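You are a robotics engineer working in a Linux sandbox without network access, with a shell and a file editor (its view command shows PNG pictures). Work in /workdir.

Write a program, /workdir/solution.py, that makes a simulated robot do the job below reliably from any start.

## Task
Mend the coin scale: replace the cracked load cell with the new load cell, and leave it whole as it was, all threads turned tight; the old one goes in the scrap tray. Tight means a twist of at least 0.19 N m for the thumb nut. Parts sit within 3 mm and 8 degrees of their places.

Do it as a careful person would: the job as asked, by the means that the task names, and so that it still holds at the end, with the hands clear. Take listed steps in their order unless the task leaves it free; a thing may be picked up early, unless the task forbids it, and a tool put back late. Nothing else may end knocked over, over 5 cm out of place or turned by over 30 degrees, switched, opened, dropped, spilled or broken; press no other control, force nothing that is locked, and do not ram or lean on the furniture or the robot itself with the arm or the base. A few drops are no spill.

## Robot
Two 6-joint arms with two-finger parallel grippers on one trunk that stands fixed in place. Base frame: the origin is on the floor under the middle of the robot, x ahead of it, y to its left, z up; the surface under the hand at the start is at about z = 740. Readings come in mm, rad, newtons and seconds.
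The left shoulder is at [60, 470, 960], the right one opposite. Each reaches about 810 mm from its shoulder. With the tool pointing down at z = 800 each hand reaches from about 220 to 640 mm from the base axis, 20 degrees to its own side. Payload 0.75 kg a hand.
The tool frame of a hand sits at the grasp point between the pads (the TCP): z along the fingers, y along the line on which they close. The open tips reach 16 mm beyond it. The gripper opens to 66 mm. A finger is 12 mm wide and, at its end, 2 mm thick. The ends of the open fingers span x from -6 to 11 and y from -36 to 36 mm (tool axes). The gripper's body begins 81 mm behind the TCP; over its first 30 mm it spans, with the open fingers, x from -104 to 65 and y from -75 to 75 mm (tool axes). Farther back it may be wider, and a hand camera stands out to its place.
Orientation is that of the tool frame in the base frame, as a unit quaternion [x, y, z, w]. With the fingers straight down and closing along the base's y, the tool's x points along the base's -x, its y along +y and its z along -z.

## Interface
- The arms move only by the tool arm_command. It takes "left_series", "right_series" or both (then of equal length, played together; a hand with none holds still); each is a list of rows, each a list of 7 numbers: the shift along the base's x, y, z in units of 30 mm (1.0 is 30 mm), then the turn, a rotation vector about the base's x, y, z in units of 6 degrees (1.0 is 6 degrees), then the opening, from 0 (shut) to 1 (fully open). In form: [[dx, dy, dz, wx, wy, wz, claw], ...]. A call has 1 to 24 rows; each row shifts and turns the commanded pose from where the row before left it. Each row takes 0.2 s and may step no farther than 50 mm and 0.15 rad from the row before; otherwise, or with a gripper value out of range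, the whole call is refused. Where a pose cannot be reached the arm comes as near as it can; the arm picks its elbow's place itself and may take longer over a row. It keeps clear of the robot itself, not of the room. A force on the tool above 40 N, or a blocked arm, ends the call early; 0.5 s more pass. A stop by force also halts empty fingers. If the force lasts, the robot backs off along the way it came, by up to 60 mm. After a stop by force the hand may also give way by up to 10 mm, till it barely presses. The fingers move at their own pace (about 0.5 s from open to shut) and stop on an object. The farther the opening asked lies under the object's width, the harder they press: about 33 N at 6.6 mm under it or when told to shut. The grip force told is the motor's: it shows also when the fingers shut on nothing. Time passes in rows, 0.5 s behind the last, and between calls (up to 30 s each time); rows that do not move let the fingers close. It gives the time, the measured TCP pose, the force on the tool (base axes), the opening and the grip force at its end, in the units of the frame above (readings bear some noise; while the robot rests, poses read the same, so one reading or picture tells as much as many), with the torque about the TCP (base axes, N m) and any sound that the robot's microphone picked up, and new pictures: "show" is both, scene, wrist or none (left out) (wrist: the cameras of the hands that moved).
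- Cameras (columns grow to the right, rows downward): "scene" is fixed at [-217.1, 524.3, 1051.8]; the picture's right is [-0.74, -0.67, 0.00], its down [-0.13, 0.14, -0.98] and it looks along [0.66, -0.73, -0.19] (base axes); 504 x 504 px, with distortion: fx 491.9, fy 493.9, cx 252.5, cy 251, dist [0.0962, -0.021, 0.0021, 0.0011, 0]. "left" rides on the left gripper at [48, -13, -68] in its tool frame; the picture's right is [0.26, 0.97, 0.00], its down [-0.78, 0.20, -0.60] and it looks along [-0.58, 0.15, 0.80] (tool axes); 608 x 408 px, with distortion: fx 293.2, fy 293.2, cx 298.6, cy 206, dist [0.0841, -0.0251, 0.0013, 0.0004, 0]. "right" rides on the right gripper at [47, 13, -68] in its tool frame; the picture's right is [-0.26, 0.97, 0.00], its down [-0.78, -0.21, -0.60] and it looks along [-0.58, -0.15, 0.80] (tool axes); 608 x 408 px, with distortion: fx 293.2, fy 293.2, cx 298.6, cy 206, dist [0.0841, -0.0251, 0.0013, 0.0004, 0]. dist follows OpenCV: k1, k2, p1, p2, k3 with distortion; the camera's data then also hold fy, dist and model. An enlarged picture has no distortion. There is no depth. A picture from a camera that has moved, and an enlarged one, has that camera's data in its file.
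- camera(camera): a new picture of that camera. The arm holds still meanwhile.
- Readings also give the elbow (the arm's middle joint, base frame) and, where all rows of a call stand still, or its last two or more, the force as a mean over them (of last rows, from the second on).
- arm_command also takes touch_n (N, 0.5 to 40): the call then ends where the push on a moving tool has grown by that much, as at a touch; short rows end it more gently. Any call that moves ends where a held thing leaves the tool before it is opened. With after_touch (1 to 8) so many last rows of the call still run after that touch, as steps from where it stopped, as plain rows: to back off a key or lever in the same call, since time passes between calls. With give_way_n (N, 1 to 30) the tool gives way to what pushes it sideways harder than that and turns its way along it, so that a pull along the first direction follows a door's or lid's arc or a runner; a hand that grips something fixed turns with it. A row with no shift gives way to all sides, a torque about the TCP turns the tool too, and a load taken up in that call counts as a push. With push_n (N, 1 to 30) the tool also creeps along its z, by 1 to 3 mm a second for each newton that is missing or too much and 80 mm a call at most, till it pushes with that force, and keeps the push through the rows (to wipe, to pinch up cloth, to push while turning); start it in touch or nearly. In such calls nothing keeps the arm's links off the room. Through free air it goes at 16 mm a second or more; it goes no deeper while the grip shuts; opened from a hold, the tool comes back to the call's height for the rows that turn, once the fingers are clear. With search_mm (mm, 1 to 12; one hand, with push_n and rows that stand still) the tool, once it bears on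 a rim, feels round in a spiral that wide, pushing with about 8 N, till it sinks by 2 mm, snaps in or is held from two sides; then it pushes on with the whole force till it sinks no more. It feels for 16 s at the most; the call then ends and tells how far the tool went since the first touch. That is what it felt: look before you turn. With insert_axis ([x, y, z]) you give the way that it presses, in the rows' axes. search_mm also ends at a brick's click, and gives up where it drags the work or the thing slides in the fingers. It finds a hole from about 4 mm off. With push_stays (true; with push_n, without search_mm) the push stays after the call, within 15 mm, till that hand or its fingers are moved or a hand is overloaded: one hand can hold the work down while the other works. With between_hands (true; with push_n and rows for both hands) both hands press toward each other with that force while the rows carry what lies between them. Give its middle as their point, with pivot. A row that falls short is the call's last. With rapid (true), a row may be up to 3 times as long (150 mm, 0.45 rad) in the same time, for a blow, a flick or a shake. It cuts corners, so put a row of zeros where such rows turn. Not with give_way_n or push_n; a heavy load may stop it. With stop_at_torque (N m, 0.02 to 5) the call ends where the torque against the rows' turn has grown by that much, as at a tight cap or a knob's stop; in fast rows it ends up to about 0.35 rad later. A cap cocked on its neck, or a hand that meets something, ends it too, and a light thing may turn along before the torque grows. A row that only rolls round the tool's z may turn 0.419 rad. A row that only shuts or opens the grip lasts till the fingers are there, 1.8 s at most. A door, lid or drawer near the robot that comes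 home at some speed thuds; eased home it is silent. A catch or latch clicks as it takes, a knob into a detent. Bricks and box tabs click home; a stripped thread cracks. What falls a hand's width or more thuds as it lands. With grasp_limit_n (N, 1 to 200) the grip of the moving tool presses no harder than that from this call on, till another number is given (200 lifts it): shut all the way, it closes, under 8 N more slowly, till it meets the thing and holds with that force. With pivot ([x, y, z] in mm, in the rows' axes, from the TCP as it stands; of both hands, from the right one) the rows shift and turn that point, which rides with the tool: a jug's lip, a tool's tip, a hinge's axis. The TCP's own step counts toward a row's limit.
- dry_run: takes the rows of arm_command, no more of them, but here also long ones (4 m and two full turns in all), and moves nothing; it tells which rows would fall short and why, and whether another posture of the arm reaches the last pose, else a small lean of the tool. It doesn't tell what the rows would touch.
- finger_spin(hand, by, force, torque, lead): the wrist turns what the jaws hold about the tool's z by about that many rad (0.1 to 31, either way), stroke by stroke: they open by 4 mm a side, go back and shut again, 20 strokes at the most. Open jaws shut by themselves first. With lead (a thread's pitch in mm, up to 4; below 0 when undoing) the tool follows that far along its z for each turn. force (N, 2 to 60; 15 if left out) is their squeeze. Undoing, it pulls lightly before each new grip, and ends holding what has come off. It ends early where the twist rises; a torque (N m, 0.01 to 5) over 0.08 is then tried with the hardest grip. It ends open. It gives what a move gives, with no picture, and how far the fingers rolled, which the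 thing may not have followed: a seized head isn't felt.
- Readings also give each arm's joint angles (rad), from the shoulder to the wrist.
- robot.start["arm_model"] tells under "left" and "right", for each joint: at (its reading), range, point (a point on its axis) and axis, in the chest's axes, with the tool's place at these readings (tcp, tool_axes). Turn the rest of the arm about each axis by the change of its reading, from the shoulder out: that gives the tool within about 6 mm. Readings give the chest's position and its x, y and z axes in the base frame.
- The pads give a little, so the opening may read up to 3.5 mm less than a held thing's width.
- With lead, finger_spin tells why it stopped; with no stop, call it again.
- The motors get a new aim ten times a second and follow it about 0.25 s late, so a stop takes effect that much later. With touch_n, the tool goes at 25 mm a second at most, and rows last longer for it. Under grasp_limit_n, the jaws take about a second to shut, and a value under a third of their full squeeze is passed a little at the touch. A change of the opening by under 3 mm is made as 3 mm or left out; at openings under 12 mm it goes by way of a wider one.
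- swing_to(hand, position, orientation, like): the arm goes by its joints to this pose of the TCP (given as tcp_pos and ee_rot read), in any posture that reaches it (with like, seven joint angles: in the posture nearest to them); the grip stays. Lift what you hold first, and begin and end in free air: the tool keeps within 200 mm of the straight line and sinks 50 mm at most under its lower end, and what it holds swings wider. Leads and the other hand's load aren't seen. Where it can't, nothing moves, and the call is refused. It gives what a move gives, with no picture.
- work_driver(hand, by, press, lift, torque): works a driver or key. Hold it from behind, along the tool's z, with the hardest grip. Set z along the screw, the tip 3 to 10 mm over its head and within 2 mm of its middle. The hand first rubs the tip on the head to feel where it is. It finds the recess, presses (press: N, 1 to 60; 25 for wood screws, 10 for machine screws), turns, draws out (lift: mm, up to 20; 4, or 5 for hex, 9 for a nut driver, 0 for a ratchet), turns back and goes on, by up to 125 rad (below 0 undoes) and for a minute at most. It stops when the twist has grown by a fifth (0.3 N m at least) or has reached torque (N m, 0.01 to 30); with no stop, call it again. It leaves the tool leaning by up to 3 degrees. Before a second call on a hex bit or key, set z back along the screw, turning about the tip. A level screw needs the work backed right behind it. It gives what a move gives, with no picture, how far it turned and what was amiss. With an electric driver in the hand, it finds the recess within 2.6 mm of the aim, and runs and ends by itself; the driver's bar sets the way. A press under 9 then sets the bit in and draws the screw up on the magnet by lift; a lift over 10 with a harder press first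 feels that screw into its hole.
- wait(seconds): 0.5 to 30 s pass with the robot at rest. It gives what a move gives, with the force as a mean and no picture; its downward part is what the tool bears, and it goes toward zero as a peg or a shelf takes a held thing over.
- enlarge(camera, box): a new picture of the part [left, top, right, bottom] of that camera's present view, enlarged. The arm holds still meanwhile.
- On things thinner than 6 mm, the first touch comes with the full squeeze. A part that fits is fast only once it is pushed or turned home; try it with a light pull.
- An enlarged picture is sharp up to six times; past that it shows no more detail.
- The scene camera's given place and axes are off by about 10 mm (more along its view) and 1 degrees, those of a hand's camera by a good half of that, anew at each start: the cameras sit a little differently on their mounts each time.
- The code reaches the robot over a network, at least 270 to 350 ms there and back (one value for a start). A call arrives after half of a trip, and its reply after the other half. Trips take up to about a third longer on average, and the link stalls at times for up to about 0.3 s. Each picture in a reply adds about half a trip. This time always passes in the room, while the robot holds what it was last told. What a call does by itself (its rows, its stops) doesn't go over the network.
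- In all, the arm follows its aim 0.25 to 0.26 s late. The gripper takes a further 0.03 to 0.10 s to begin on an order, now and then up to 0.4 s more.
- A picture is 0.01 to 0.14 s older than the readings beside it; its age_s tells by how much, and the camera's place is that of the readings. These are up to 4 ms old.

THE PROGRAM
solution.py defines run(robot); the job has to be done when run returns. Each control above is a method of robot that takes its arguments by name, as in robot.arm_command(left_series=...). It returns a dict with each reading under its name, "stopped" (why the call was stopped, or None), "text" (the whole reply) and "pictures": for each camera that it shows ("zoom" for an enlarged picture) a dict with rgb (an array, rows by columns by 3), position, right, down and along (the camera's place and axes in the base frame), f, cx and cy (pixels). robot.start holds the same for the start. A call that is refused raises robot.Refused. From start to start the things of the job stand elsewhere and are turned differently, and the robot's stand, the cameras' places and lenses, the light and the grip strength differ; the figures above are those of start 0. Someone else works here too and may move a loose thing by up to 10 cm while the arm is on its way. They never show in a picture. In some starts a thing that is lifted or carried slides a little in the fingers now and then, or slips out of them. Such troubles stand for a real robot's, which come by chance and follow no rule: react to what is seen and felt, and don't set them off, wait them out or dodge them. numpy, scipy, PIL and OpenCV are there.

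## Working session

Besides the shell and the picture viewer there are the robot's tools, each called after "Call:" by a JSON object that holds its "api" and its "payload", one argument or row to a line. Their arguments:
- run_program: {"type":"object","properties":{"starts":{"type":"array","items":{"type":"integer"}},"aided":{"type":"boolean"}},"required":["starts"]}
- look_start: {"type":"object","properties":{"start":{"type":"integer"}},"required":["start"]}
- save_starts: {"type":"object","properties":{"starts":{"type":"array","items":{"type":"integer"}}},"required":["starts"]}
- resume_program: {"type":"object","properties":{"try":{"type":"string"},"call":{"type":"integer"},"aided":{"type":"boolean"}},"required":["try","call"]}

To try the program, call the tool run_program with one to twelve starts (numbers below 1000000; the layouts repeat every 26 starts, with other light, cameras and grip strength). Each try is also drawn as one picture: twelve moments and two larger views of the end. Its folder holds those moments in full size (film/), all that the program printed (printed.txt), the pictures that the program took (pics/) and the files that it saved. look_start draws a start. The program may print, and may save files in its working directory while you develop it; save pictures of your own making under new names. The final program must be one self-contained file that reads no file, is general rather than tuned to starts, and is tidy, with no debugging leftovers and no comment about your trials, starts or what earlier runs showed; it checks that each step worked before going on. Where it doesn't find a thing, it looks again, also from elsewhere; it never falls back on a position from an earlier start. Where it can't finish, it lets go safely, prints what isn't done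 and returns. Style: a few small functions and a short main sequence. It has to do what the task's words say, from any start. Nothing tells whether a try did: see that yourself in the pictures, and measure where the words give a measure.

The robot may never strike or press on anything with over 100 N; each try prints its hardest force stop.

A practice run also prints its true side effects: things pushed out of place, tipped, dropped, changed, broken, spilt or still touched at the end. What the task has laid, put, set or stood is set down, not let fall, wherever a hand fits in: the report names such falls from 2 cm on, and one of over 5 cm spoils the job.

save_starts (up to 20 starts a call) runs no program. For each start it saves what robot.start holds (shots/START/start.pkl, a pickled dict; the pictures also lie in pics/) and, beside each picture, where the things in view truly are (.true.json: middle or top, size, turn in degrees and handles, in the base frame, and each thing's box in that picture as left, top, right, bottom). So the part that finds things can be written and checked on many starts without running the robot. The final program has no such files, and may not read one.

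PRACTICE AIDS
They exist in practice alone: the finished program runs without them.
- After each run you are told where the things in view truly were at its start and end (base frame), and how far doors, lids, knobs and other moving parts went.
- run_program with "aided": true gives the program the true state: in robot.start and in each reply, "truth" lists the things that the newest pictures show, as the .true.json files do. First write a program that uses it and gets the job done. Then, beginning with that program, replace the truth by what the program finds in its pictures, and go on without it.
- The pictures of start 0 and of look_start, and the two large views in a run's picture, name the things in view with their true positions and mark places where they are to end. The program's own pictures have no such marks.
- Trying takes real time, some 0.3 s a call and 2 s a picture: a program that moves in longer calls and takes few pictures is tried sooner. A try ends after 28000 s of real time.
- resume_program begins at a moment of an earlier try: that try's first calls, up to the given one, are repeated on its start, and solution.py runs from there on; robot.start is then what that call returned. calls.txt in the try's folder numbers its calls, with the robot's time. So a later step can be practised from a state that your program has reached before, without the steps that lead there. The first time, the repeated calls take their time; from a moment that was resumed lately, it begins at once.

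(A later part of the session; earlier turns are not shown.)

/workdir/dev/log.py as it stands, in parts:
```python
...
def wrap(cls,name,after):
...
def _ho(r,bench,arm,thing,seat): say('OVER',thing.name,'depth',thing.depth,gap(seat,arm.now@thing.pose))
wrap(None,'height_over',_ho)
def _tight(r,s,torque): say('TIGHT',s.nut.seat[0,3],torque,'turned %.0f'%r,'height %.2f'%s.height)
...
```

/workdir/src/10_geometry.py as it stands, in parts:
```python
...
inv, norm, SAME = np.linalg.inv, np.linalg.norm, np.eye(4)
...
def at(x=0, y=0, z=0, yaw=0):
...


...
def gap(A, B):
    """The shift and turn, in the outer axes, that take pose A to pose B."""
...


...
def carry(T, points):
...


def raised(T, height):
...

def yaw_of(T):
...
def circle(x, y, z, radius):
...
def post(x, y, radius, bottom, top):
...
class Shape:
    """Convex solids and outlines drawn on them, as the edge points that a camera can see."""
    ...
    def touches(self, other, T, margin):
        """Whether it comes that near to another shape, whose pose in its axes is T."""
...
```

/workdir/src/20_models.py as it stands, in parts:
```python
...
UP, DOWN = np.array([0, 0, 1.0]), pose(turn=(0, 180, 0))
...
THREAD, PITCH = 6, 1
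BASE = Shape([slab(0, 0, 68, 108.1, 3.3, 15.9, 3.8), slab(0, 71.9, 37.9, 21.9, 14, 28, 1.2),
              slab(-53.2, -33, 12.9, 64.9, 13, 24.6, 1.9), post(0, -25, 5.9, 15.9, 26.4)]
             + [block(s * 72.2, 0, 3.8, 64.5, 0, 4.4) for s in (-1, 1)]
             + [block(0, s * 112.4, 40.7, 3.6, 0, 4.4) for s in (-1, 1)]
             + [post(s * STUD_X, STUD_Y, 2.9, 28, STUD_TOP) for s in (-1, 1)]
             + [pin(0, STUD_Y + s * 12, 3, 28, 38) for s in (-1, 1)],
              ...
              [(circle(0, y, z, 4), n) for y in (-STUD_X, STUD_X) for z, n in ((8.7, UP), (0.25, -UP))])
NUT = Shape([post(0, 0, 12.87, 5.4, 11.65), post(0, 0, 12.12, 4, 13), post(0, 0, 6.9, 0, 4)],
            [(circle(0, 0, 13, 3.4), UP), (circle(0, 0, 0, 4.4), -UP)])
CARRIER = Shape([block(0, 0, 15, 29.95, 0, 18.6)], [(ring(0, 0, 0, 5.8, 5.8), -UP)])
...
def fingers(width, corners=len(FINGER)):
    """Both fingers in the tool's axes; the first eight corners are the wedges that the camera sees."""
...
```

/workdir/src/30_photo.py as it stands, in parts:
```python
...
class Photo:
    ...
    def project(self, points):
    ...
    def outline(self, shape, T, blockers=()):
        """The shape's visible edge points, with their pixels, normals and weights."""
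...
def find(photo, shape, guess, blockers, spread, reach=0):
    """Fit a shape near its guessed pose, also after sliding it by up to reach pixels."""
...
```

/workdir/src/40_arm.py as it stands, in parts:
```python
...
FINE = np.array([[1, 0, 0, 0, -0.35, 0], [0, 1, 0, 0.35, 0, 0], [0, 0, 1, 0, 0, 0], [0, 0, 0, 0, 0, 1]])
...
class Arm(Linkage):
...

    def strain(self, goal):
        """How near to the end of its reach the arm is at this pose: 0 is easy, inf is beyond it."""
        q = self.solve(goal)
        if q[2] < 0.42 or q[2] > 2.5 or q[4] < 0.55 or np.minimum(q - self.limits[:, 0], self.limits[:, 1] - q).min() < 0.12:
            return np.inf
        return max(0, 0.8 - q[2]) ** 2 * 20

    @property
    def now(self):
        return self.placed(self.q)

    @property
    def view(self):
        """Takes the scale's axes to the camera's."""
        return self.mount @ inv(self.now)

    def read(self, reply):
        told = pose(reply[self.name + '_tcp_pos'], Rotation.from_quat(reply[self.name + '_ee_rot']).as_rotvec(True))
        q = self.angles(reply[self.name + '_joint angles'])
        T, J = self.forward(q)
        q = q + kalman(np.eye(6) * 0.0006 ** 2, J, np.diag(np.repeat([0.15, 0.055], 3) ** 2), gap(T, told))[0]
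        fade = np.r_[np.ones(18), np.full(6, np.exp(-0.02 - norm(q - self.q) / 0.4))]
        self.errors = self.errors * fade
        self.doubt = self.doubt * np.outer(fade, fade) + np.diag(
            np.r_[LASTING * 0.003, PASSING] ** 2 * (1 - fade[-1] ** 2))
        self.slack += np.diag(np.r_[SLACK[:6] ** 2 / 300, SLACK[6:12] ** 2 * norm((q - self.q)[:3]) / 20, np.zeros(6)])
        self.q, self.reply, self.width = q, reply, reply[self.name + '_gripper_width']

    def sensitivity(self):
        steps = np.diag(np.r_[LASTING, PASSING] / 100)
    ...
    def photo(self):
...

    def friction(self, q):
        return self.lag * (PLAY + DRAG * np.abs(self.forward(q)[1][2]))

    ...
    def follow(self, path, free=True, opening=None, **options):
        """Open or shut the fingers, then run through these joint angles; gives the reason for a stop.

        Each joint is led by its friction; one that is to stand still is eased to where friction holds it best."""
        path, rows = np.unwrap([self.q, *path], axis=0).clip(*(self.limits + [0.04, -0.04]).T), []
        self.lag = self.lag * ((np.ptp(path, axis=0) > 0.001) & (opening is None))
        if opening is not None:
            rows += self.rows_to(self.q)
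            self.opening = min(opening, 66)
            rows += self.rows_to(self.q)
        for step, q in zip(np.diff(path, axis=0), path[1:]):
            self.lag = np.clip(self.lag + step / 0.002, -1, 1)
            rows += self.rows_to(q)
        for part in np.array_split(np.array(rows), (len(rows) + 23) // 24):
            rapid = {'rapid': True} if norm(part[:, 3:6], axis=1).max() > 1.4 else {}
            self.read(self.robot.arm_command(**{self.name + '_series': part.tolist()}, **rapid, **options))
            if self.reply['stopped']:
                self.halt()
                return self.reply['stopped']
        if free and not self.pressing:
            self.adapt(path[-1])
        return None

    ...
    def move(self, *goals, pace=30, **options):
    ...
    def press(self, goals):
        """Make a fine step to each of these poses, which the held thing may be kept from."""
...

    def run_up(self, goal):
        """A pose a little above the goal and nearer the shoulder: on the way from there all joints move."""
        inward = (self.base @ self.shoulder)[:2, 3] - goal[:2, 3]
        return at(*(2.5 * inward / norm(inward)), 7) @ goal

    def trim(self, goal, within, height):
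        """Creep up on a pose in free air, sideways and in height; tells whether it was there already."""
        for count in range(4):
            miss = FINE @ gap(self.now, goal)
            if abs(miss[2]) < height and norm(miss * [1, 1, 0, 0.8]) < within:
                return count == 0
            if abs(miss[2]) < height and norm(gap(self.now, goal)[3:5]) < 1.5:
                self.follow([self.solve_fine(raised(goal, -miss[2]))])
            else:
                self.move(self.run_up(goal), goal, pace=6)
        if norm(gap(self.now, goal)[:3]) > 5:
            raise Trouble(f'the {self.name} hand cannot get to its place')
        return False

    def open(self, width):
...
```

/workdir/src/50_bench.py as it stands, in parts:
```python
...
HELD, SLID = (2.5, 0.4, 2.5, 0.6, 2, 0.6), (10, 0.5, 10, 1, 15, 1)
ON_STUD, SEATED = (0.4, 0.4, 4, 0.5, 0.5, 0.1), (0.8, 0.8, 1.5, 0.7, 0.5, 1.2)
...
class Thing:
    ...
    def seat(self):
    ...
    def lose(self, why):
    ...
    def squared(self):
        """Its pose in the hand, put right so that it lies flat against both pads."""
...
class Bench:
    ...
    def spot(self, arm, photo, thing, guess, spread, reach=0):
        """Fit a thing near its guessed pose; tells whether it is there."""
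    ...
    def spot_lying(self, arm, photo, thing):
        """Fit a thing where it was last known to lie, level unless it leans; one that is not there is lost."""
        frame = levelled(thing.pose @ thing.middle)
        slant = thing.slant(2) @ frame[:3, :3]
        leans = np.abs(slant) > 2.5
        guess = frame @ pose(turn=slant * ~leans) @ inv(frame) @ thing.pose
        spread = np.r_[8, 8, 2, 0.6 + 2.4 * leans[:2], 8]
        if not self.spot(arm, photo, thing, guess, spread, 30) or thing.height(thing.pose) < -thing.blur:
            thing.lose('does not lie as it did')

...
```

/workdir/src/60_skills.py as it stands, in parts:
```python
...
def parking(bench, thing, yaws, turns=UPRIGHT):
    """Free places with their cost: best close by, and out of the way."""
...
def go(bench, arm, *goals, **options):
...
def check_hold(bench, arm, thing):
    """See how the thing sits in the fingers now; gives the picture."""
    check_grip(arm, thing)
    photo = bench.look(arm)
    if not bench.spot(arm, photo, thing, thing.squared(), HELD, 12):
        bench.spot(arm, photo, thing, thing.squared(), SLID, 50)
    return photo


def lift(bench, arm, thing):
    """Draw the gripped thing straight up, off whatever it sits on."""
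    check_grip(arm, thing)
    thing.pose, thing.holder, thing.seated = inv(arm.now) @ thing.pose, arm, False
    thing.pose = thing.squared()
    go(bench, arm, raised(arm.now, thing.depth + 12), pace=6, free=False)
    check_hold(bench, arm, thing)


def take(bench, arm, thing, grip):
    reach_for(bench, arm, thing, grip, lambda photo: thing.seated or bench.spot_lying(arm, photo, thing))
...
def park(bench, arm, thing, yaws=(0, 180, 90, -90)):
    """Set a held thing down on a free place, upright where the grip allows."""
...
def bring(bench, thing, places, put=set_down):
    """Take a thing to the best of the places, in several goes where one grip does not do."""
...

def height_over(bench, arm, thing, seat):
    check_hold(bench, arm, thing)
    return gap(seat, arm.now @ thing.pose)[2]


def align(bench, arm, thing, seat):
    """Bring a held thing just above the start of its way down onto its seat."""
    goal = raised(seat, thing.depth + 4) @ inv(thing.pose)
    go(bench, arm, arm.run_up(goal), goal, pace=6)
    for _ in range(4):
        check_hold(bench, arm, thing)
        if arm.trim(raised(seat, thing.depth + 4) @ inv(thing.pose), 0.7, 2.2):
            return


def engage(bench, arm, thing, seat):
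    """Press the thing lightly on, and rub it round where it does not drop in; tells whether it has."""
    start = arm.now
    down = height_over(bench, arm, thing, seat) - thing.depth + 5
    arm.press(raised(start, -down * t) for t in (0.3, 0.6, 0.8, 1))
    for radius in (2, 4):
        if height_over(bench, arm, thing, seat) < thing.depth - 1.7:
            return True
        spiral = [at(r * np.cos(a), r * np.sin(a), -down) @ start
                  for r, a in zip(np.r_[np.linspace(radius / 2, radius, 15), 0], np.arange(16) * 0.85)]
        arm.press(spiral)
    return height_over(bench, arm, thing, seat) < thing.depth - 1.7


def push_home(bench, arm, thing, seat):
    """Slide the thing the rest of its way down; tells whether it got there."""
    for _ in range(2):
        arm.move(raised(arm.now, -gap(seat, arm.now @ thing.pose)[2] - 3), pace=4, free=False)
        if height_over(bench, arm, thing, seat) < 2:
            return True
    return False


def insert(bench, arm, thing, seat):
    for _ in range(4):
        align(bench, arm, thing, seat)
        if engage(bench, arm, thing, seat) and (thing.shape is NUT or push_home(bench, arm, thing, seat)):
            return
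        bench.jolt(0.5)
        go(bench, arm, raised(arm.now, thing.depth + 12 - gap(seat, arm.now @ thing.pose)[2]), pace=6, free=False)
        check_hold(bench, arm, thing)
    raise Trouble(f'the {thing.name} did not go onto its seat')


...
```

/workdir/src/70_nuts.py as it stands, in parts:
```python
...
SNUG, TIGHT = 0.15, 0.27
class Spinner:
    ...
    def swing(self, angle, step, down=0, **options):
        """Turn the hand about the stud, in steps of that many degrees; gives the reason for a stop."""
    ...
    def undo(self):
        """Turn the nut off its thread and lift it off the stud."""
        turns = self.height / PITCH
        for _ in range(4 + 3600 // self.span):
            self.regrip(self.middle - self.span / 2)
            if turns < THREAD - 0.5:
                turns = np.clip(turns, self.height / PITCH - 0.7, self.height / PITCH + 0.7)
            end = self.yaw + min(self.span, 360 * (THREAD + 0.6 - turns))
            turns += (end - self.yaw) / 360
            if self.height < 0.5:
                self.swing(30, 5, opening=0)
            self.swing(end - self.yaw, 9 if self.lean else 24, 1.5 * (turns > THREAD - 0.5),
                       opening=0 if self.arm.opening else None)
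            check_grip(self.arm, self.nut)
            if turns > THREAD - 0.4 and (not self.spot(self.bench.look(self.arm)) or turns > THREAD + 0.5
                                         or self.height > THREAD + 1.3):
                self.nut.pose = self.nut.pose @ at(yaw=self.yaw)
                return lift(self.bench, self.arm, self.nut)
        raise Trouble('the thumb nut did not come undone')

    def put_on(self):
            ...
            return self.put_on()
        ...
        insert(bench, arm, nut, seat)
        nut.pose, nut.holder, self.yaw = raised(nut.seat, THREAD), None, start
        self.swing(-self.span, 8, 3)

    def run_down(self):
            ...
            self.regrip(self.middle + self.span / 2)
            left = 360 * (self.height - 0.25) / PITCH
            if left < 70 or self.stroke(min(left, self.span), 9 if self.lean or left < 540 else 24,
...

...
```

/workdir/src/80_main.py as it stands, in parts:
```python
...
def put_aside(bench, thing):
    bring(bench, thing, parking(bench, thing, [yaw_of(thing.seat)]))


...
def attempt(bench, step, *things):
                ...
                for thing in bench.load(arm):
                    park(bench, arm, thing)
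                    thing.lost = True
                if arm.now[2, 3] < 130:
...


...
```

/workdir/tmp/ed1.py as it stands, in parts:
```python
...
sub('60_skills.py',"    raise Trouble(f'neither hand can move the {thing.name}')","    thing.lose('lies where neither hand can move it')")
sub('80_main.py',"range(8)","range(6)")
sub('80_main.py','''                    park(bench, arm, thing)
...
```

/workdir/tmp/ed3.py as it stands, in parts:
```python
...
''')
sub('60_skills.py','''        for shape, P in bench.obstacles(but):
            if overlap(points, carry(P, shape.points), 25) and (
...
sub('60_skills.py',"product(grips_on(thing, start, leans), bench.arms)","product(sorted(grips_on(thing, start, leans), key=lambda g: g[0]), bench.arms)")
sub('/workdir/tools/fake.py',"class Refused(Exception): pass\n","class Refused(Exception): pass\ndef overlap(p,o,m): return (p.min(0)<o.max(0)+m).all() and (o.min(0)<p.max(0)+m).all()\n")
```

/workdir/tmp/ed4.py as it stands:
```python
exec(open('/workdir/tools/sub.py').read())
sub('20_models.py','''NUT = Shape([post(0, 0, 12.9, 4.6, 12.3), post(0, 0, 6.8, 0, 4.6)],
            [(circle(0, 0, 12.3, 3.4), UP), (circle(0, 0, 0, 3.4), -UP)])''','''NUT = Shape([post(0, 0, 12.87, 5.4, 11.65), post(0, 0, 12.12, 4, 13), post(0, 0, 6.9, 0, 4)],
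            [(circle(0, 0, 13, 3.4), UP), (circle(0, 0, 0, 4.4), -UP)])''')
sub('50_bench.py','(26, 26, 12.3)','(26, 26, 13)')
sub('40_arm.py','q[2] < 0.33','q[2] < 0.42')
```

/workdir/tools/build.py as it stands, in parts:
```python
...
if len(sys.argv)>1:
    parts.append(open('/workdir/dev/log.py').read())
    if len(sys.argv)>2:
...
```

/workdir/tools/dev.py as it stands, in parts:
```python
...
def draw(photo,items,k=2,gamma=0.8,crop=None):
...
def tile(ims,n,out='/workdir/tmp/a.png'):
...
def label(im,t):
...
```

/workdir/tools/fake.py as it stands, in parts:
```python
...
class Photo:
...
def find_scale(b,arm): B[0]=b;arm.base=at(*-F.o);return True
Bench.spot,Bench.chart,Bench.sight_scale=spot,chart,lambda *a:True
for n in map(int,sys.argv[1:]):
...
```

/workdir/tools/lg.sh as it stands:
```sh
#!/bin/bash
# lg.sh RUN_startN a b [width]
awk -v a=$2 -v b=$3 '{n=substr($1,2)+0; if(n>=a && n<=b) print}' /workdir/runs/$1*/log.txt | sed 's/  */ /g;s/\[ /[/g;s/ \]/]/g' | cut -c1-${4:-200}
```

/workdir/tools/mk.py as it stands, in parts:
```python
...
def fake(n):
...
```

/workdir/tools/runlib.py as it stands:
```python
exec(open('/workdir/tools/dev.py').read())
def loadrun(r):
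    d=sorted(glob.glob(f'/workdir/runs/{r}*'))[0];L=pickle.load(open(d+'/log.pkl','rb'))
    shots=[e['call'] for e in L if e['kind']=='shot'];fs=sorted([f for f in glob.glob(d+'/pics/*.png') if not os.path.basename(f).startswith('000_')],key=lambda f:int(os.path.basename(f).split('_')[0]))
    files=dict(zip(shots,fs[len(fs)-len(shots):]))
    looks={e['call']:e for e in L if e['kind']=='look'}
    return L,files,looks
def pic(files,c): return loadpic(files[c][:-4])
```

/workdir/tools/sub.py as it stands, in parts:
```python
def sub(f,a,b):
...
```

```bash
cd /workdir; export OMP_NUM_THREADS=1; cp -r src old/src_h; cat > tmp/ed5.py <<'EOF'
exec(open('/workdir/tools/sub.py').read())
sub('20_models.py','''NUT = Shape([post(0, 0, 12.87, 5.4, 11.65), post(0, 0, 12.12, 4, 13), post(0, 0, 6.9, 0, 4)],
            [(circle(0, 0, 13, 3.4), UP), (circle(0, 0, 0, 4.4), -UP)])''','''NUT = Shape([np.vstack([post(0, 0, 13, 4.95, 11.8), post(0, 0, 12.16, 4, 13)]), post(0, 0, 6.8, 0, 4)],
            [(circle(0, 0, 13, 3.45), UP), (circle(0, 0, 0, 4.4), -UP)])''')
EOF
cat tools/sub.py; python3 tmp/ed5.py; cat > tmp/z4.py <<'EOF'
exec(open('/workdir/tools/runlib.py').read())
import re
lifts=[]
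for n in range(52,64):
    L,files,looks=loadrun(f'025_start{n}');txt=open(f'/workdir/runs/025_start{n}/log.txt').read()
    prev={}
    for e in L:
        if e['kind']=='move':
            p=prev.get(e['hand']);prev[e['hand']]=e
            if p is None or e['free'] or e['stop'] or not 5<e['width']<60 or e['opts']: continue
            want=(e['J']@(e['goal']-p['q']))[2];err=(e['J']@(e['q']-e['goal']))[2]
            if want>6: lifts.append((n,e['call'],want,err,e['F'][2],e['width']))
    out=[]
    for c,h in [(int(a),float(b)) for a,b in re.findall(r'\[(\d+) \d+s\] TIGHT \S+ 0.27 turned \S+ height (\S+)',txt)][-2:]+[(int(a),float(b)) for a,b in re.findall(r'\[(\d+) \d+s\] HEIGHT (\S+)',txt)][:2]:
        lk=looks[c];f=[e for e in L if e['kind']=='fit' and e['call']==c][-1];G=f['guess']
        T,share,_=find(pic(files,c),NUT,G,[(fingers(round(lk['width'])),lk['mount'],1.0)],ON_STUD)
        out.append('%.2f>%.2f(%.2f)'%(h,(inv(lk['view'])@T)[2,3]-58.8,share))
    print(n,*out)
a=np.array(lifts);print(len(a),'err pct',np.percentile(a[:,3],[1,5,50,95]),'F',np.percentile(a[:,4],[1,5,50,95]))
print(a[(a[:,3]<-4)|(a[:,4]<-8)].round(1))
EOF
python3 tmp/z4.py; for t in "new load" "clamp" "scoop carrier" "coin"; do echo $t; cat runs/025_start*/log.txt | grep "OVER $t" | sed 's/.*depth//;s/[][]//g' | awk '$4<$1-1.7{r=sqrt($2*$2+$3*$3); printf "%.1f ", r} END{print ""}'; done
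```

```text
def sub(f,a,b):
    f='/workdir/src/'+f if not f.startswith('/') else f
    s=open(f).read();assert s.count(a)==1,(f,a,s.count(a));open(f,'w').write(s.replace(a,b))
52 -0.21>5.28(0.17) 0.55>0.63(0.78) -0.27>-0.49(0.75) 0.09>0.17(0.76)
53 -0.49>-0.20(0.76) 0.35>0.51(0.76) -0.78>-0.06(0.74) -0.06>0.44(0.75)
54 0.03>0.14(0.74) 0.08>8.36(0.23)
55 -0.57>-0.17(0.77) 0.27>0.59(0.80) -0.05>-0.23(0.74) -0.03>0.05(0.77)
56 -0.29>0.11(0.72) -0.09>7.76(0.19)
57 -0.10>6.69(0.23) 0.18>0.39(0.76) -0.26>-0.07(0.75) -0.42>-0.00(0.73)
58 -0.03>7.98(0.34) 0.67>5.96(0.29) 0.53>5.78(0.25) 0.58>9.08(0.37)
59 0.14>0.10(0.76) 0.32>0.42(0.77)
60 -0.36>-0.11(0.80) 0.31>6.90(0.33)
61 0.62>0.96(0.78) 0.58>8.91(0.34) 0.31>-0.07(0.77) 0.30>0.23(0.79)
62 0.20>6.77(0.31) 0.42>7.62(0.29) 0.42>8.22(0.30) 0.46>7.12(0.26)
63 0.32>0.03(0.76) 0.60>0.82(0.76)
224 err pct [-8.46 -4.08 -1.22  3.12] F [-10.25  -5.    -3.8   -1.52]
[[ 52.  186.   30.7  -5.   -3.5  27.3]
 [ 54.  311.   30.6  -4.9  -4.8  27.3]
 [ 54.  342.   22.   -6.1  -4.4  21.8]
 [ 56.  533.   12.  -10.7 -15.9  24.4]
 [ 57.   48.   20.1  -4.1  -3.8  56.2]
 [ 58.  253.   30.3  -4.1  -4.   27.4]
 [ 59.   50.   19.2  -4.6  -4.3  56.3]
 [ 59.  263.   30.1  -4.2  -4.7  27.4]
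 [ 59.  299.   12.7  -9.1 -14.2  24.6]
 [ 60.  336.   30.3  -4.6  -4.4  27.3]
 [ 62.  287.   22.1  -4.2  -4.8  21.7]
 [ 63.   47.   20.4  -4.1  -4.3  56.1]
 [ 63.  550.   11.4 -11.8 -11.7  24.2]]
new load
2.0 2.1 1.6 1.1 0.8 1.2 0.9 0.8 2.0 1.7 1.5 0.5 0.8 2.1 2.1 2.0 1.9 2.0 1.9 0.6 0.9 2.0 0.7 0.9 1.1 0.9 0.5 0.3 0.3 1.3 0.9 0.8 1.3 0.8 0.5 0.4 0.7 0.9 0.6 0.2 0.9 0.9 0.7 1.8 1.6 1.4 0.6 0.8 1.2 0.2 0.7 0.7 0.7 0.7 0.7 0.5 0.9 
clamp
0.7 1.3 0.4 0.8 0.8 0.6 0.5 0.9 0.7 1.3 0.7 0.7 0.6 1.3 0.9 0.9 0.5 0.9 0.7 1.2 1.2 0.2 0.7 1.0 0.8 0.4 0.9 
scoop carrier
1.5 1.2 1.2 1.1 0.4 0.3 0.6 0.7 0.3 0.4 0.5 0.6 0.6 0.2 0.2 1.0 1.0 1.0 0.3 0.4 0.9 0.9 0.6 0.3 0.2 0.8 0.7 0.5 0.7 0.6 
coin
0.6 1.1 1.1 0.6 1.1 1.0 1.6 0.2 1.6 0.3 1.4 0.5 1.2 1.4 1.4 
```

```bash
cd /workdir; export OMP_NUM_THREADS=1; cat > tmp/ed6.py <<'EOF'
exec(open('/workdir/tools/sub.py').read())
sub('40_arm.py','''    def friction(self, q):''','''    def close_up(self, photo, point):
        """An enlarged picture round a point that is given in the tool's axes."""
        half = photo.size / 8
        middle = photo.project(carry(self.mount, [point]))[0].clip(half, photo.size - half)
        box = np.r_[middle - half, middle + half].astype(int).tolist()
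        return Photo(self.robot.enlarge(camera=self.name, box=box)['pictures']['zoom'])

    def friction(self, q):''')
sub('40_arm.py','''        self.q, self.reply, self.width = q, reply, reply[self.name + '_gripper_width']
''','''        self.q, self.reply, self.width = q, reply, reply[self.name + '_gripper_width']
        self.push = reply[self.name + '_contact_force'][2]
''')
sub('40_arm.py','''        if free and not self.pressing:''','''        if free and self.push < 5:''')
sub('40_arm.py','''    @property
    def pressing(self):
        return self.reply[self.name + '_contact_force'][2] > 5

''','')
sub('40_arm.py','''    def run_up(self, goal):
        """A pose a little above the goal and nearer the shoulder: on the way from there all joints move."""
        inward = (self.base @ self.shoulder)[:2, 3] - goal[:2, 3]
        return at(*(2.5 * inward / norm(inward)), 7) @ goal
''','''    def nearer(self, T, by):
        """The pose T, shifted level toward the shoulder."""
        inward = (self.base @ self.shoulder)[:2, 3] - T[:2, 3]
        return at(*(by * inward / norm(inward))) @ T

    def run_up(self, goal):
        """A pose a little above the goal and nearer the shoulder: on the way from there all joints move."""
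        return raised(self.nearer(goal, 2.5), 7)
''')
sub('40_arm.py','''        for count in range(4):
            miss = FINE @ gap(self.now, goal)
            if abs(miss[2]) < height and norm(miss * [1, 1, 0, 0.8]) < within:
                return count == 0
            if abs(miss[2]) < height and norm(gap(self.now, goal)[3:5]) < 1.5:
''','''        for count, within in enumerate([within] * 4 + [3]):
            miss = FINE @ gap(self.now, goal)
            if abs(miss[2]) < height and norm(miss * [1, 1, 0, 0.8]) < within:
                return count == 0
            if abs(miss[2]) < height and norm(gap(self.now, goal)[3:5]) < 1.5 and count < 4:
''')
sub('50_bench.py','thing.height(thing.pose) < -thing.blur:','thing.height(thing.pose) < -thing.blur - 4:')
sub('60_skills.py','''        bench.spot(arm, photo, thing, thing.squared(), SLID, 50)
    return photo
''','''        bench.spot(arm, photo, thing, thing.squared(), SLID, 50)
    if thing.shape is NUT:
        bench.spot(arm, arm.close_up(photo, (thing.pose @ thing.middle)[:3, 3]), thing, thing.squared(), HELD, 24)
    return photo


def draw_up(bench, arm, thing, height):
    """Draw the held thing straight up; one that holds the hand back is given up."""
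    goal = raised(arm.now, height)
    go(bench, arm, goal, pace=6, free=False)
    if gap(arm.now, goal)[2] > 5 and arm.push < -8:
        thing.lose('is caught')
    check_hold(bench, arm, thing)
''')
sub('60_skills.py','''    """Draw the gripped thing straight up, off whatever it sits on."""''','''    """Take the gripped thing off whatever it sits on."""''')
sub('60_skills.py','''    go(bench, arm, raised(arm.now, thing.depth + 12), pace=6, free=False)
    check_hold(bench, arm, thing)
''','''    draw_up(bench, arm, thing, thing.depth + 12)
''')
sub('60_skills.py','''def height_over(bench, arm, thing, seat):
    check_hold(bench, arm, thing)
    return gap(seat, arm.now @ thing.pose)[2]
''','''def off_seat(bench, arm, thing, seat):
    """See how far the held thing is beside its seat, and how far above it."""
    check_hold(bench, arm, thing)
    off = gap(seat, arm.now @ thing.pose)
    return norm(off[:2]), off[2]
''')
sub('60_skills.py','''    down = height_over(bench, arm, thing, seat) - thing.depth + 5
    arm.press(raised(start, -down * t) for t in (0.3, 0.6, 0.8, 1))
    for radius in (2, 4):
        if height_over(bench, arm, thing, seat) < thing.depth - 1.7:
            return True
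        spiral = [at(r * np.cos(a), r * np.sin(a), -down) @ start
                  for r, a in zip(np.r_[np.linspace(radius / 2, radius, 15), 0], np.arange(16) * 0.85)]
        arm.press(spiral)
    return height_over(bench, arm, thing, seat) < thing.depth - 1.7
''','''    down = off_seat(bench, arm, thing, seat)[1] - thing.depth + 5
    tries = [[raised(start, -down * t) for t in (0.3, 0.6, 0.8, 1)]]
    for radius in (2, 4):
        spiral = zip(np.r_[np.linspace(radius / 2, radius, 15), 0], np.arange(16) * 0.85)
        tries.append([at(r * np.cos(a), r * np.sin(a), -down) @ arm.nearer(start, 1) for r, a in spiral])
    for goals in tries:
        arm.press(goals)
        beside, height = off_seat(bench, arm, thing, seat)
        if beside > 3.2 or height < thing.depth - 1.7:
            return beside < 3.2
    return False
''')
sub('60_skills.py','''        if height_over(bench, arm, thing, seat) < 2:''','''        if off_seat(bench, arm, thing, seat)[1] < 2:''')
sub('60_skills.py','''    for _ in range(4):
        align(bench, arm, thing, seat)
''','''    """Set a held thing onto its seat. Each try aims nearer the shoulder, since the arm stretches as it presses."""
    for nearer in (0.4, 1, 1.7, 0):
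        align(bench, arm, thing, arm.nearer(seat, nearer))
''')
sub('60_skills.py','''        go(bench, arm, raised(arm.now, thing.depth + 12 - gap(seat, arm.now @ thing.pose)[2]), pace=6, free=False)
        check_hold(bench, arm, thing)
''','''        draw_up(bench, arm, thing, thing.depth + 12 - gap(seat, arm.now @ thing.pose)[2])
''')
sub('70_nuts.py','if self.height < 0.5:','if self.height < 0.8:')
sub('70_nuts.py','self.height - 0.25','self.height - 0.4')
sub('70_nuts.py','''        nut.pose, nut.holder, self.yaw = raised(nut.seat, THREAD), None, start
        self.swing(-self.span, 8, 3)
''','''        usual, self.grip = self.grip, inv(nut.pose)
        nut.pose, nut.holder, self.yaw = raised(nut.seat, THREAD), None, start
        self.swing(-self.span, 8, 3)
        self.grip = usual
''')
sub('80_main.py','''    bring(bench, thing, parking(bench, thing, [yaw_of(thing.seat)]))
''','''    if thing.height(thing.pose) > 8 or BASE.touches(thing.shape, thing.pose, 10):
        bring(bench, thing, parking(bench, thing, [yaw_of(thing.seat)]))
''')
sub('80_main.py','''                    park(bench, arm, thing)
''','''                    draw_up(bench, arm, thing, 15)
                    park(bench, arm, thing)
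''')
sub('/workdir/dev/log.py',"wrap(None,'height_over',_ho)","wrap(None,'off_seat',_ho)\ndef _cu(r,arm,photo,point): r.call=CALL[0];r.hand=arm.name;r.width=round(arm.width)\nwrap(Arm,'close_up',_cu)")
sub('/workdir/tools/fake.py',"Bench.spot,Bench.chart,","Arm.close_up=lambda *a:None\nBench.spot,Bench.chart,")
EOF
python3 tmp/ed6.py; python3 tools/build.py exp/e11.py; time tools/fakes.sh 0 2 6 13 2>&1 | cut -c1-250; ls shots | tr '\n' ' '
```

```text
Trouble: the scoop carrier does not sit right.
0 OK 997s calls 478 cpu 7 max 0 [(-0.08), (-0.08)]
2 OK 1194s calls 574 cpu 12 max 4 [(-0.08), (-0.08)]
13 OK 768s calls 394 cpu 7 max 1 [(-0.09), (-0.08)]
FALL clamp plate 46.10904521484045
Trouble: the clamp plate does not sit right.
Trouble: the clamp plate lies where neither hand can move it.
Trouble: the clamp plate lies where neither hand can move it.
Trouble: the clamp plate lies where neither hand can move it.
Trouble: the clamp plate lies where neither hand can move it.
Trouble: the clamp plate lies where neither hand can move it.
Stopped: a step keeps failing. Not done: fit the plate, screw on one nut, screw on the other nut, tighten the nuts, fit the carrier, fit the scoop
6 [('cell', ([-117., -250., 4.]), 0), ('cell', ([-2., 27., 28.]), 0), ('plate', ([-4., 76., 0.]), 91), ('nut', ([ -3., 145., 0.]), 150), ('nut', ([ 44., 144., 0.]), -170), ('carrier', ([-107., -96., 0.]), 0), ('scoop', ([ -2., -175., 0.]), 0), ('tray
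0 1 10 11 12 13 14 15 16 17 18 19 2 20 21 22 23 24 25 26 27 28 29 3 30 31 32 33 34 35 36 37 38 39 4 5 6 7 8 9 
real	2m24.264s
user	2m42.964s
sys	0m0.153s
```

```bash
cd /workdir; grep -n -E "OVER|TROUBLE" tmp/fake/log_6.txt | sed 's/  */ /g' | cut -c1-140 | head -20; grep -n -E "OVER scoop|TROUBLE" tmp/fake/log_0.txt | sed 's/  */ /g' | cut -c1-140 | head; awk '/OVER clamp/{p=1} p' tmp/fake/log_6.txt | grep -E "^\[[0-9]+ [0-9]+s\] (move|OVER)" | head -14 | sed 's/  */ /g' | cut -c1-170
```

```text
432:[291 647s] OVER new load cell depth 10 [-0.11 0.17 15.51 0.24 -0.23 0.03]
435:[293 649s] OVER new load cell depth 10 [-0.72 -0.11 4.22 0.01 0.09 0.07]
438:[295 652s] OVER new load cell depth 10 [-1.93 -0.73 0. -0. 0.27 -0.03]
460:[315 687s] OVER clamp plate depth 18 [-0.34 0.99 22.01 0.08 -0.22 0.01]
463:[317 690s] OVER clamp plate depth 18 [-1.5 2.47 10.84 0.63 0.27 0.3 ]
466:[319 692s] OVER clamp plate depth 18 [-3.46 3.71 -3.52 0.53 0.7 0.94]
469:[321 695s] TROUBLE the clamp plate does not sit right ['run', 'attempt', 'attempt', 'refit', 'bring', 'seat_on', 'lose']
479:[334 724s] TROUBLE the clamp plate lies where neither hand can move it ['attempt', 'attempt', 'refit', 'bring', 'route', 'lose']
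489:[347 756s] TROUBLE the clamp plate lies where neither hand can move it ['attempt', 'attempt', 'refit', 'bring', 'route', 'lose']
499:[360 788s] TROUBLE the clamp plate lies where neither hand can move it ['attempt', 'attempt', 'refit', 'bring', 'route', 'lose']
509:[373 819s] TROUBLE the clamp plate lies where neither hand can move it ['attempt', 'attempt', 'refit', 'bring', 'route', 'lose']
519:[386 851s] TROUBLE the clamp plate lies where neither hand can move it ['attempt', 'attempt', 'refit', 'bring', 'route', 'lose']
520:[386 851s] TROUBLE a step keeps failing ['<module>', 'run', 'run', 'attempt', 'attempt']
630:[416 896s] OVER scoop carrier depth 11 [-0.74 -0.33 14.69 -0.22 -0.08 0.05]
633:[418 899s] OVER scoop carrier depth 11 [-1.47 -0.43 5.35 -0.46 0.34 -0.15]
636:[420 901s] OVER scoop carrier depth 11 [-2.74 -1.62 0. -0.73 0.62 -0.05]
639:[422 904s] TROUBLE the scoop carrier does not sit right ['run', 'attempt', 'attempt', 'refit', 'bring', 'seat_on', 'lose']
664:[448 951s] OVER scoop carrier depth 11 [ 0.2 -0.15 15.89 0.09 0.18 -0.33]
667:[450 954s] OVER scoop carrier depth 11 [ 0.3 0.33 6.98 0.01 0.38 -0.43]
670:[452 956s] OVER scoop carrier depth 11 [ 0.67 0.44 0. 0.06 0.27 -0.51]
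[315 687s] OVER clamp plate depth 18 [-0.34 0.99 22.01 0.08 -0.22 0.01]
[316 689s] move left 4 to [-5.35 72.91 84.29] err [-0.99 1.28 -2.2 0.3 0.36 0.3 ] bend 0.74 F [0. 0. 1.] M [0.01 0.01 0. ] w 27.4 
[317 690s] OVER clamp plate depth 18 [-1.5 2.47 10.84 0.63 0.27 0.3 ]
[318 691s] move left 5 to [-6.34 74.19 68.26] err [-1.79 1.23 -0.39 -0.09 0.44 0.64] bend 0.76 F [0. 0. 1.] M [0.01 0.01 0. ] w 27.4 
[319 692s] OVER clamp plate depth 18 [-3.46 3.71 -3.52 0.53 0.7 0.94]
[320 694s] move left 2 to [-8.12 75.23 88.76] err [-0.74 0.79 1.33 -0.07 0.1 0.06] bend 0.75 F [0. 0. 1.] M [0.01 0.01 0. ] w 35.0 {'opening': np.int64(35)} 
[322 697s] move left 3 to [ -8.86 76.02 120.1 ] err [-1.69 2.26 0.38 0.18 0.3 0.51] bend 0.72 F [0. 0. 1.] M [0.01 0.01 0. ] w 45.0 {'opening': np.float64(45.0)} 
[323 699s] move left 9 to [-73.69 75.67 162.42] err [-1.53 -0.49 -0.53 -0.03 0.21 0.06] bend 0.63 F [0. 0. 1.] M [0.01 0.01 0. ] w 66.0 
[325 704s] move left 15 to [ -3.41 145.94 162.42] err [ 1.63 0.16 -1.53 0. -0.04 -0.05] bend 0.73 F [0. 0. 1.] M [0.01 0.01 0. ] w 66.0 
[327 708s] move left 11 to [ 48.96 166.38 139.37] err [ 0.27 -0.82 0.18 -0.04 -0.04 0.02] bend 0.50 F [0. 0. 1.] M [0.01 0.01 0. ] w 66.0 
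[329 715s] move left 24 to [-35.09 75.83 82.56] err [ 1. 0.07 0.23 0.02 -0.14 0.02] bend 0.55 F [0. 0. 1.] M [0.01 0.01 0. ] w 66.0 
[331 718s] move left 10 to [-19.33 103.14 82.56] err [ 0.27 0.06 0.41 -0.02 -0.07 0.02] bend 0.73 F [0. 0. 1.] M [0.01 0.01 0. ] w 66.0 
[333 723s] move left 15 to [ 21.77 119.71 71.74] err [-0.44 -0.12 -1.86 -0.16 0.06 -0.23] bend 0.57 F [0. 0. 1.] M [0.01 0.01 0. ] w 66.0 
[335 726s] move left 3 to [ 21.33 119.58 99.88] err [ 0.79 -0.11 1.2 0. -0.17 -0.08] bend 0.52 F [0. 0. 1.] M [0.01 0.01 0. ] w 66.0 {'opening': np.float64(76.0)} 
```

```bash
cd /workdir; for s in 52 53 54 55 56 57 58 59 60 61 62 63; do grep -B2 "does not lie as it did" runs/025_start$s/log.txt | grep -E "spot|scale" | sed 's/  */ /g;s/\[ /[/g' | cut -c1-170 | sed "s/^/$s /"; done
```

```text
54 [177 437s] scale left share 0.79 miss [0.1 -1.06 0.09 -0.64 0.03 0.57] sd [12.78 35.33 20.16 5.06 5.66 3.72] 
54 [177 437s] spot thumb nut True share 0.79 n 110 moved [-1.08 -0.87 -1.54 -0.38 0.09 -0.74] at [-125.26 21.72 -4.04 -0.38 0.09 59.27]
54 [177 437s] TROUBLE the thumb nut does not lie as it did ['put_aside', 'bring', 'set_down', 'lower', 'spot_lying', 'lose', '_tr1']
55 [388 747s] scale left share 0.69 miss [-1.28 -0.22 -0.63 -0.08 0.19 0.04] sd [0.37 0.57 0.34 0.16 0.17 0.19] 
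55 [388 747s] spot scoop carrier False share 0.13 n 155 moved [12.09 4.86 -0.57 0.12 -0.1 0.07] at [-3.5 160.95 0.02 -0.06 -0.01 0.16]
55 [388 747s] TROUBLE the scoop carrier does not lie as it did ['bring', 'take', 'reach_for', '<lambda>', 'spot_lying', 'lose', '_tr1']
56 [259 603s] scale left share 0.72 miss [0.4 -0.1 -0.46 -0.33 0.31 -0.18] sd [4.26 4.18 3.73 1.06 0.61 1.37] 
56 [259 603s] spot new load cell False share 0.05 n 261 moved [-15.35 -2.54 0.01 0.25 -0.25 -2.08] at [-40.3 230.99 -0.98 0.41 -5.66 24.34]
56 [259 603s] TROUBLE the new load cell does not lie as it did ['bring', 'take', 'reach_for', '<lambda>', 'spot_lying', 'lose', '_tr1']
59 [217 516s] scale not seen, share 0.44 7
59 [217 516s] spot new load cell False share 0.36 n 224 moved [6.45 -6.89 -0.24 -0.24 0.33 1.4 ] at [-75.38 214.11 -0.37 0.51 0.33 -120.34]
59 [217 516s] TROUBLE the new load cell does not lie as it did ['bring', 'take', 'reach_for', '<lambda>', 'spot_lying', 'lose', '_tr1']
60 [69 147s] scale not seen, share 0.00 0
60 [69 147s] spot scoop carrier True share 0.71 n 125 moved [-0.21 -0.71 -2.21 -3.65 0.29 0.96] at [-3.24 -282.12 -2.89 -3.64 0.32 0.54]
60 [69 147s] TROUBLE the scoop carrier does not lie as it did ['put_aside', 'bring', 'set_down', 'lower', 'spot_lying', 'lose', '_tr1']
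60 [98 215s] scale not seen, share 0.00 0
60 [98 215s] spot scoop carrier True share 0.74 n 125 moved [-0.35 -1.07 -2.37 -4.01 0.34 1.08] at [51.95 -282.07 -2.54 -4.01 0.37 1.44]
60 [98 215s] TROUBLE the scoop carrier does not lie as it did ['put_aside', 'bring', 'set_down', 'lower', 'spot_lying', 'lose', '_tr1']
60 [125 282s] scale not seen, share 0.00 0
60 [125 282s] spot scoop carrier True share 0.72 n 113 moved [0.19 -0.4 -2.08 -3.67 0.23 1.07] at [-2.44 -279.93 -2.28 -3.67 0.26 1.18]
60 [125 282s] TROUBLE the scoop carrier does not lie as it did ['put_aside', 'bring', 'set_down', 'lower', 'spot_lying', 'lose', '_tr1']
61 [355 765s] scale left share 0.76 miss [0.8 -0.26 1.31 1.41 0.27 -0.05] sd [1.21 0.49 0.85 0.69 0.36 0.13] 
61 [355 765s] spot thumb nut False share 0.08 n 114 moved [-0.49 0.08 0.67 0.04 0.04 -1.86] at [44.55 152.4 -0.09 0. 0. 115. ]
61 [355 765s] TROUBLE the thumb nut does not lie as it did ['put_on', 'take', 'reach_for', '<lambda>', 'spot_lying', 'lose', '_tr1']
61 [466 989s] scale not seen, share 0.00 0
61 [466 989s] spot scoop carrier True share 0.74 n 125 moved [-2.07 -0.52 -0.8 -2.85 0.61 -0.58] at [-6.47 -282.67 -3.86 -2.85 0.6 -0.14]
61 [466 989s] TROUBLE the scoop carrier does not lie as it did ['bring', 'take', 'reach_for', '<lambda>', 'spot_lying', 'lose', '_tr1']
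```

```bash
cd /workdir; export OMP_NUM_THREADS=1; K=3 N=2 CROP=150,40,450,300 python3 tools/show.py 025_start60 66 69; tools/lg.sh 025_start60 62 69 170
```

```text
[62 134s] open right 0 -> 29.4 32.6 F [-1.5 -2. -0.6] M [0.06 0. 0.04] at [0.73 -24.62 71.58]
[63 136s] move right 6 to [0.7 -24.65 94.63] err [-0.32 -0.14 -2.59 -0.05 0.06 0.01] bend 0.84 F [0.2 0.3 -3.5] M [0.04 -0.03 -0.01] w 29.4 
[64 136s] scale right share 0.86 miss [-0.22 0.3 -0.04 -0.37 0.14 0.18] sd [0.43 0.5 0.3 0.44 0.24 0.33] 
[64 136s] spot scoop carrier held True share 0.72 n 124 moved [0.29 -0.04 -0.16 -0.11 0.19 0.14] at [0.02 -24.89 70.61 0.07 -0. -0.03]
[65 141s] move right 18 to [-3.93 -280.07 51.63] err [-0.26 -0.68 2.19 0.03 0.09 0.24] bend 1.65 F [1.4 0.7 1.1] M [-0.08 0.04 -0.04] w 29.4 
[66 141s] scale not seen, share 0.00 0
[66 141s] spot scoop carrier held True share 0.78 n 125 moved [0.03 -0.02 0.03 -0.25 -0.12 0.22] at [-4.2 -280.83 32.37 -0.03 -0.04 0.27]
[67 144s] move right 6 to [-3.98 -279.93 18.46] err [1.01 -0.81 2.3 -0.04 -0.01 -0.42] bend 1.65 F [-5.4 -3.3 9.9] M [-0.22 0. -0.01] w 29.4 
[68 147s] move right 3 to [-2.84 -280.75 48.87] err [0.25 -0.14 -1.87 -0.06 0.05 -0.06] bend 1.65 F [-1. -0.3 -2.5] M [0.01 -0.06 0.03] w 42.5 {'opening': np.float64(42.0
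[69 147s] scale not seen, share 0.00 0
[69 147s] spot scoop carrier True share 0.71 n 125 moved [-0.21 -0.71 -2.21 -3.65 0.29 0.96] at [-3.24 -282.12 -2.89 -3.64 0.32 0.54]
[69 147s] TROUBLE the scoop carrier does not lie as it did ['put_aside', 'bring', 'set_down', 'lower', 'spot_lying', 'lose', '_tr1']
```

View /workdir/tmp/a.png

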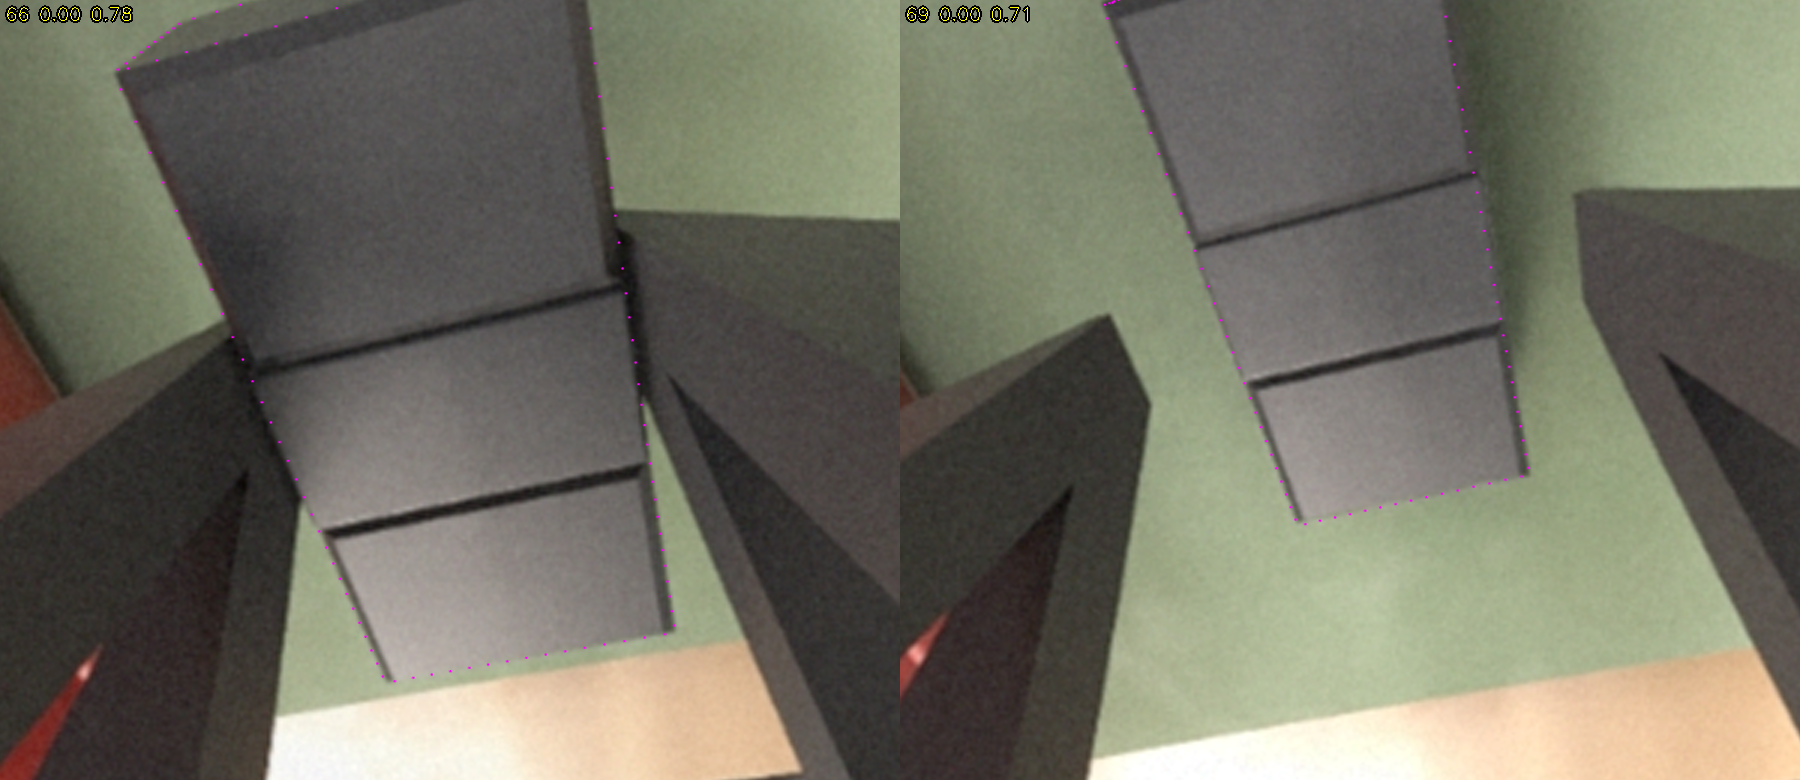

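```bash
cd /workdir; export OMP_NUM_THREADS=1; cat > tmp/c1.py <<'EOF'
exec(open('/workdir/tools/runlib.py').read())
D=[]
for n in (52,53,55,57,58,60,61,63):
    L,files,looks=loadrun(f'025_start{n}')
    for c,lk in looks.items():
        name,P,holder,seated=lk['things'][5]
        if lk['things'][6][3] and seated or c<40: continue
        if holder and holder!=lk['hand']: continue
        T=lk['mount']@P if holder else lk['view']@P
        if norm(T[:3,3])>175 or T[2,3]<40: continue
        ph=pic(files,c);bl=[(fingers(round(lk['width'])),lk['mount'],1.0)]
        if lk['things'][6][2] or len(ph.outline(CARRIER,T,bl)[0])<80: continue
        T,share,_=find(ph,CARRIER,T,bl,(3,3,3,2,2,2),12)
        if share>0.6: D.append(dict(n=n,call=c,ph=ph,T=T,bl=bl,held=bool(holder),seated=seated,view=lk['view'],mount=lk['mount']))
if __name__=='__main__':
    print(len(D));ims=[]
    key=lambda d:inv(d['T'])[:3,3]
    pick=[D[0]]
    for _ in range(8): pick.append(max(D,key=lambda d:min(norm(np.abs(key(d))-np.abs(key(p))) for p in pick)))
    for d in pick:
        u,v=d['ph'].project(carry(d['T'],[(0,0,9)]))[0].astype(int);u=np.clip(u,100,508);v=np.clip(v,100,308)
        ims.append(label(draw(d['ph'],[],k=3,gamma=0.6,crop=(u-100,v-100,u+100,v+100)),f"{d['n']} {d['call']} {key(d).round()}"))
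    tile(ims,3)
EOF
python3 tmp/c1.py
```

```text
bash: 11076 Killed                     python3 tmp/c1.py
```

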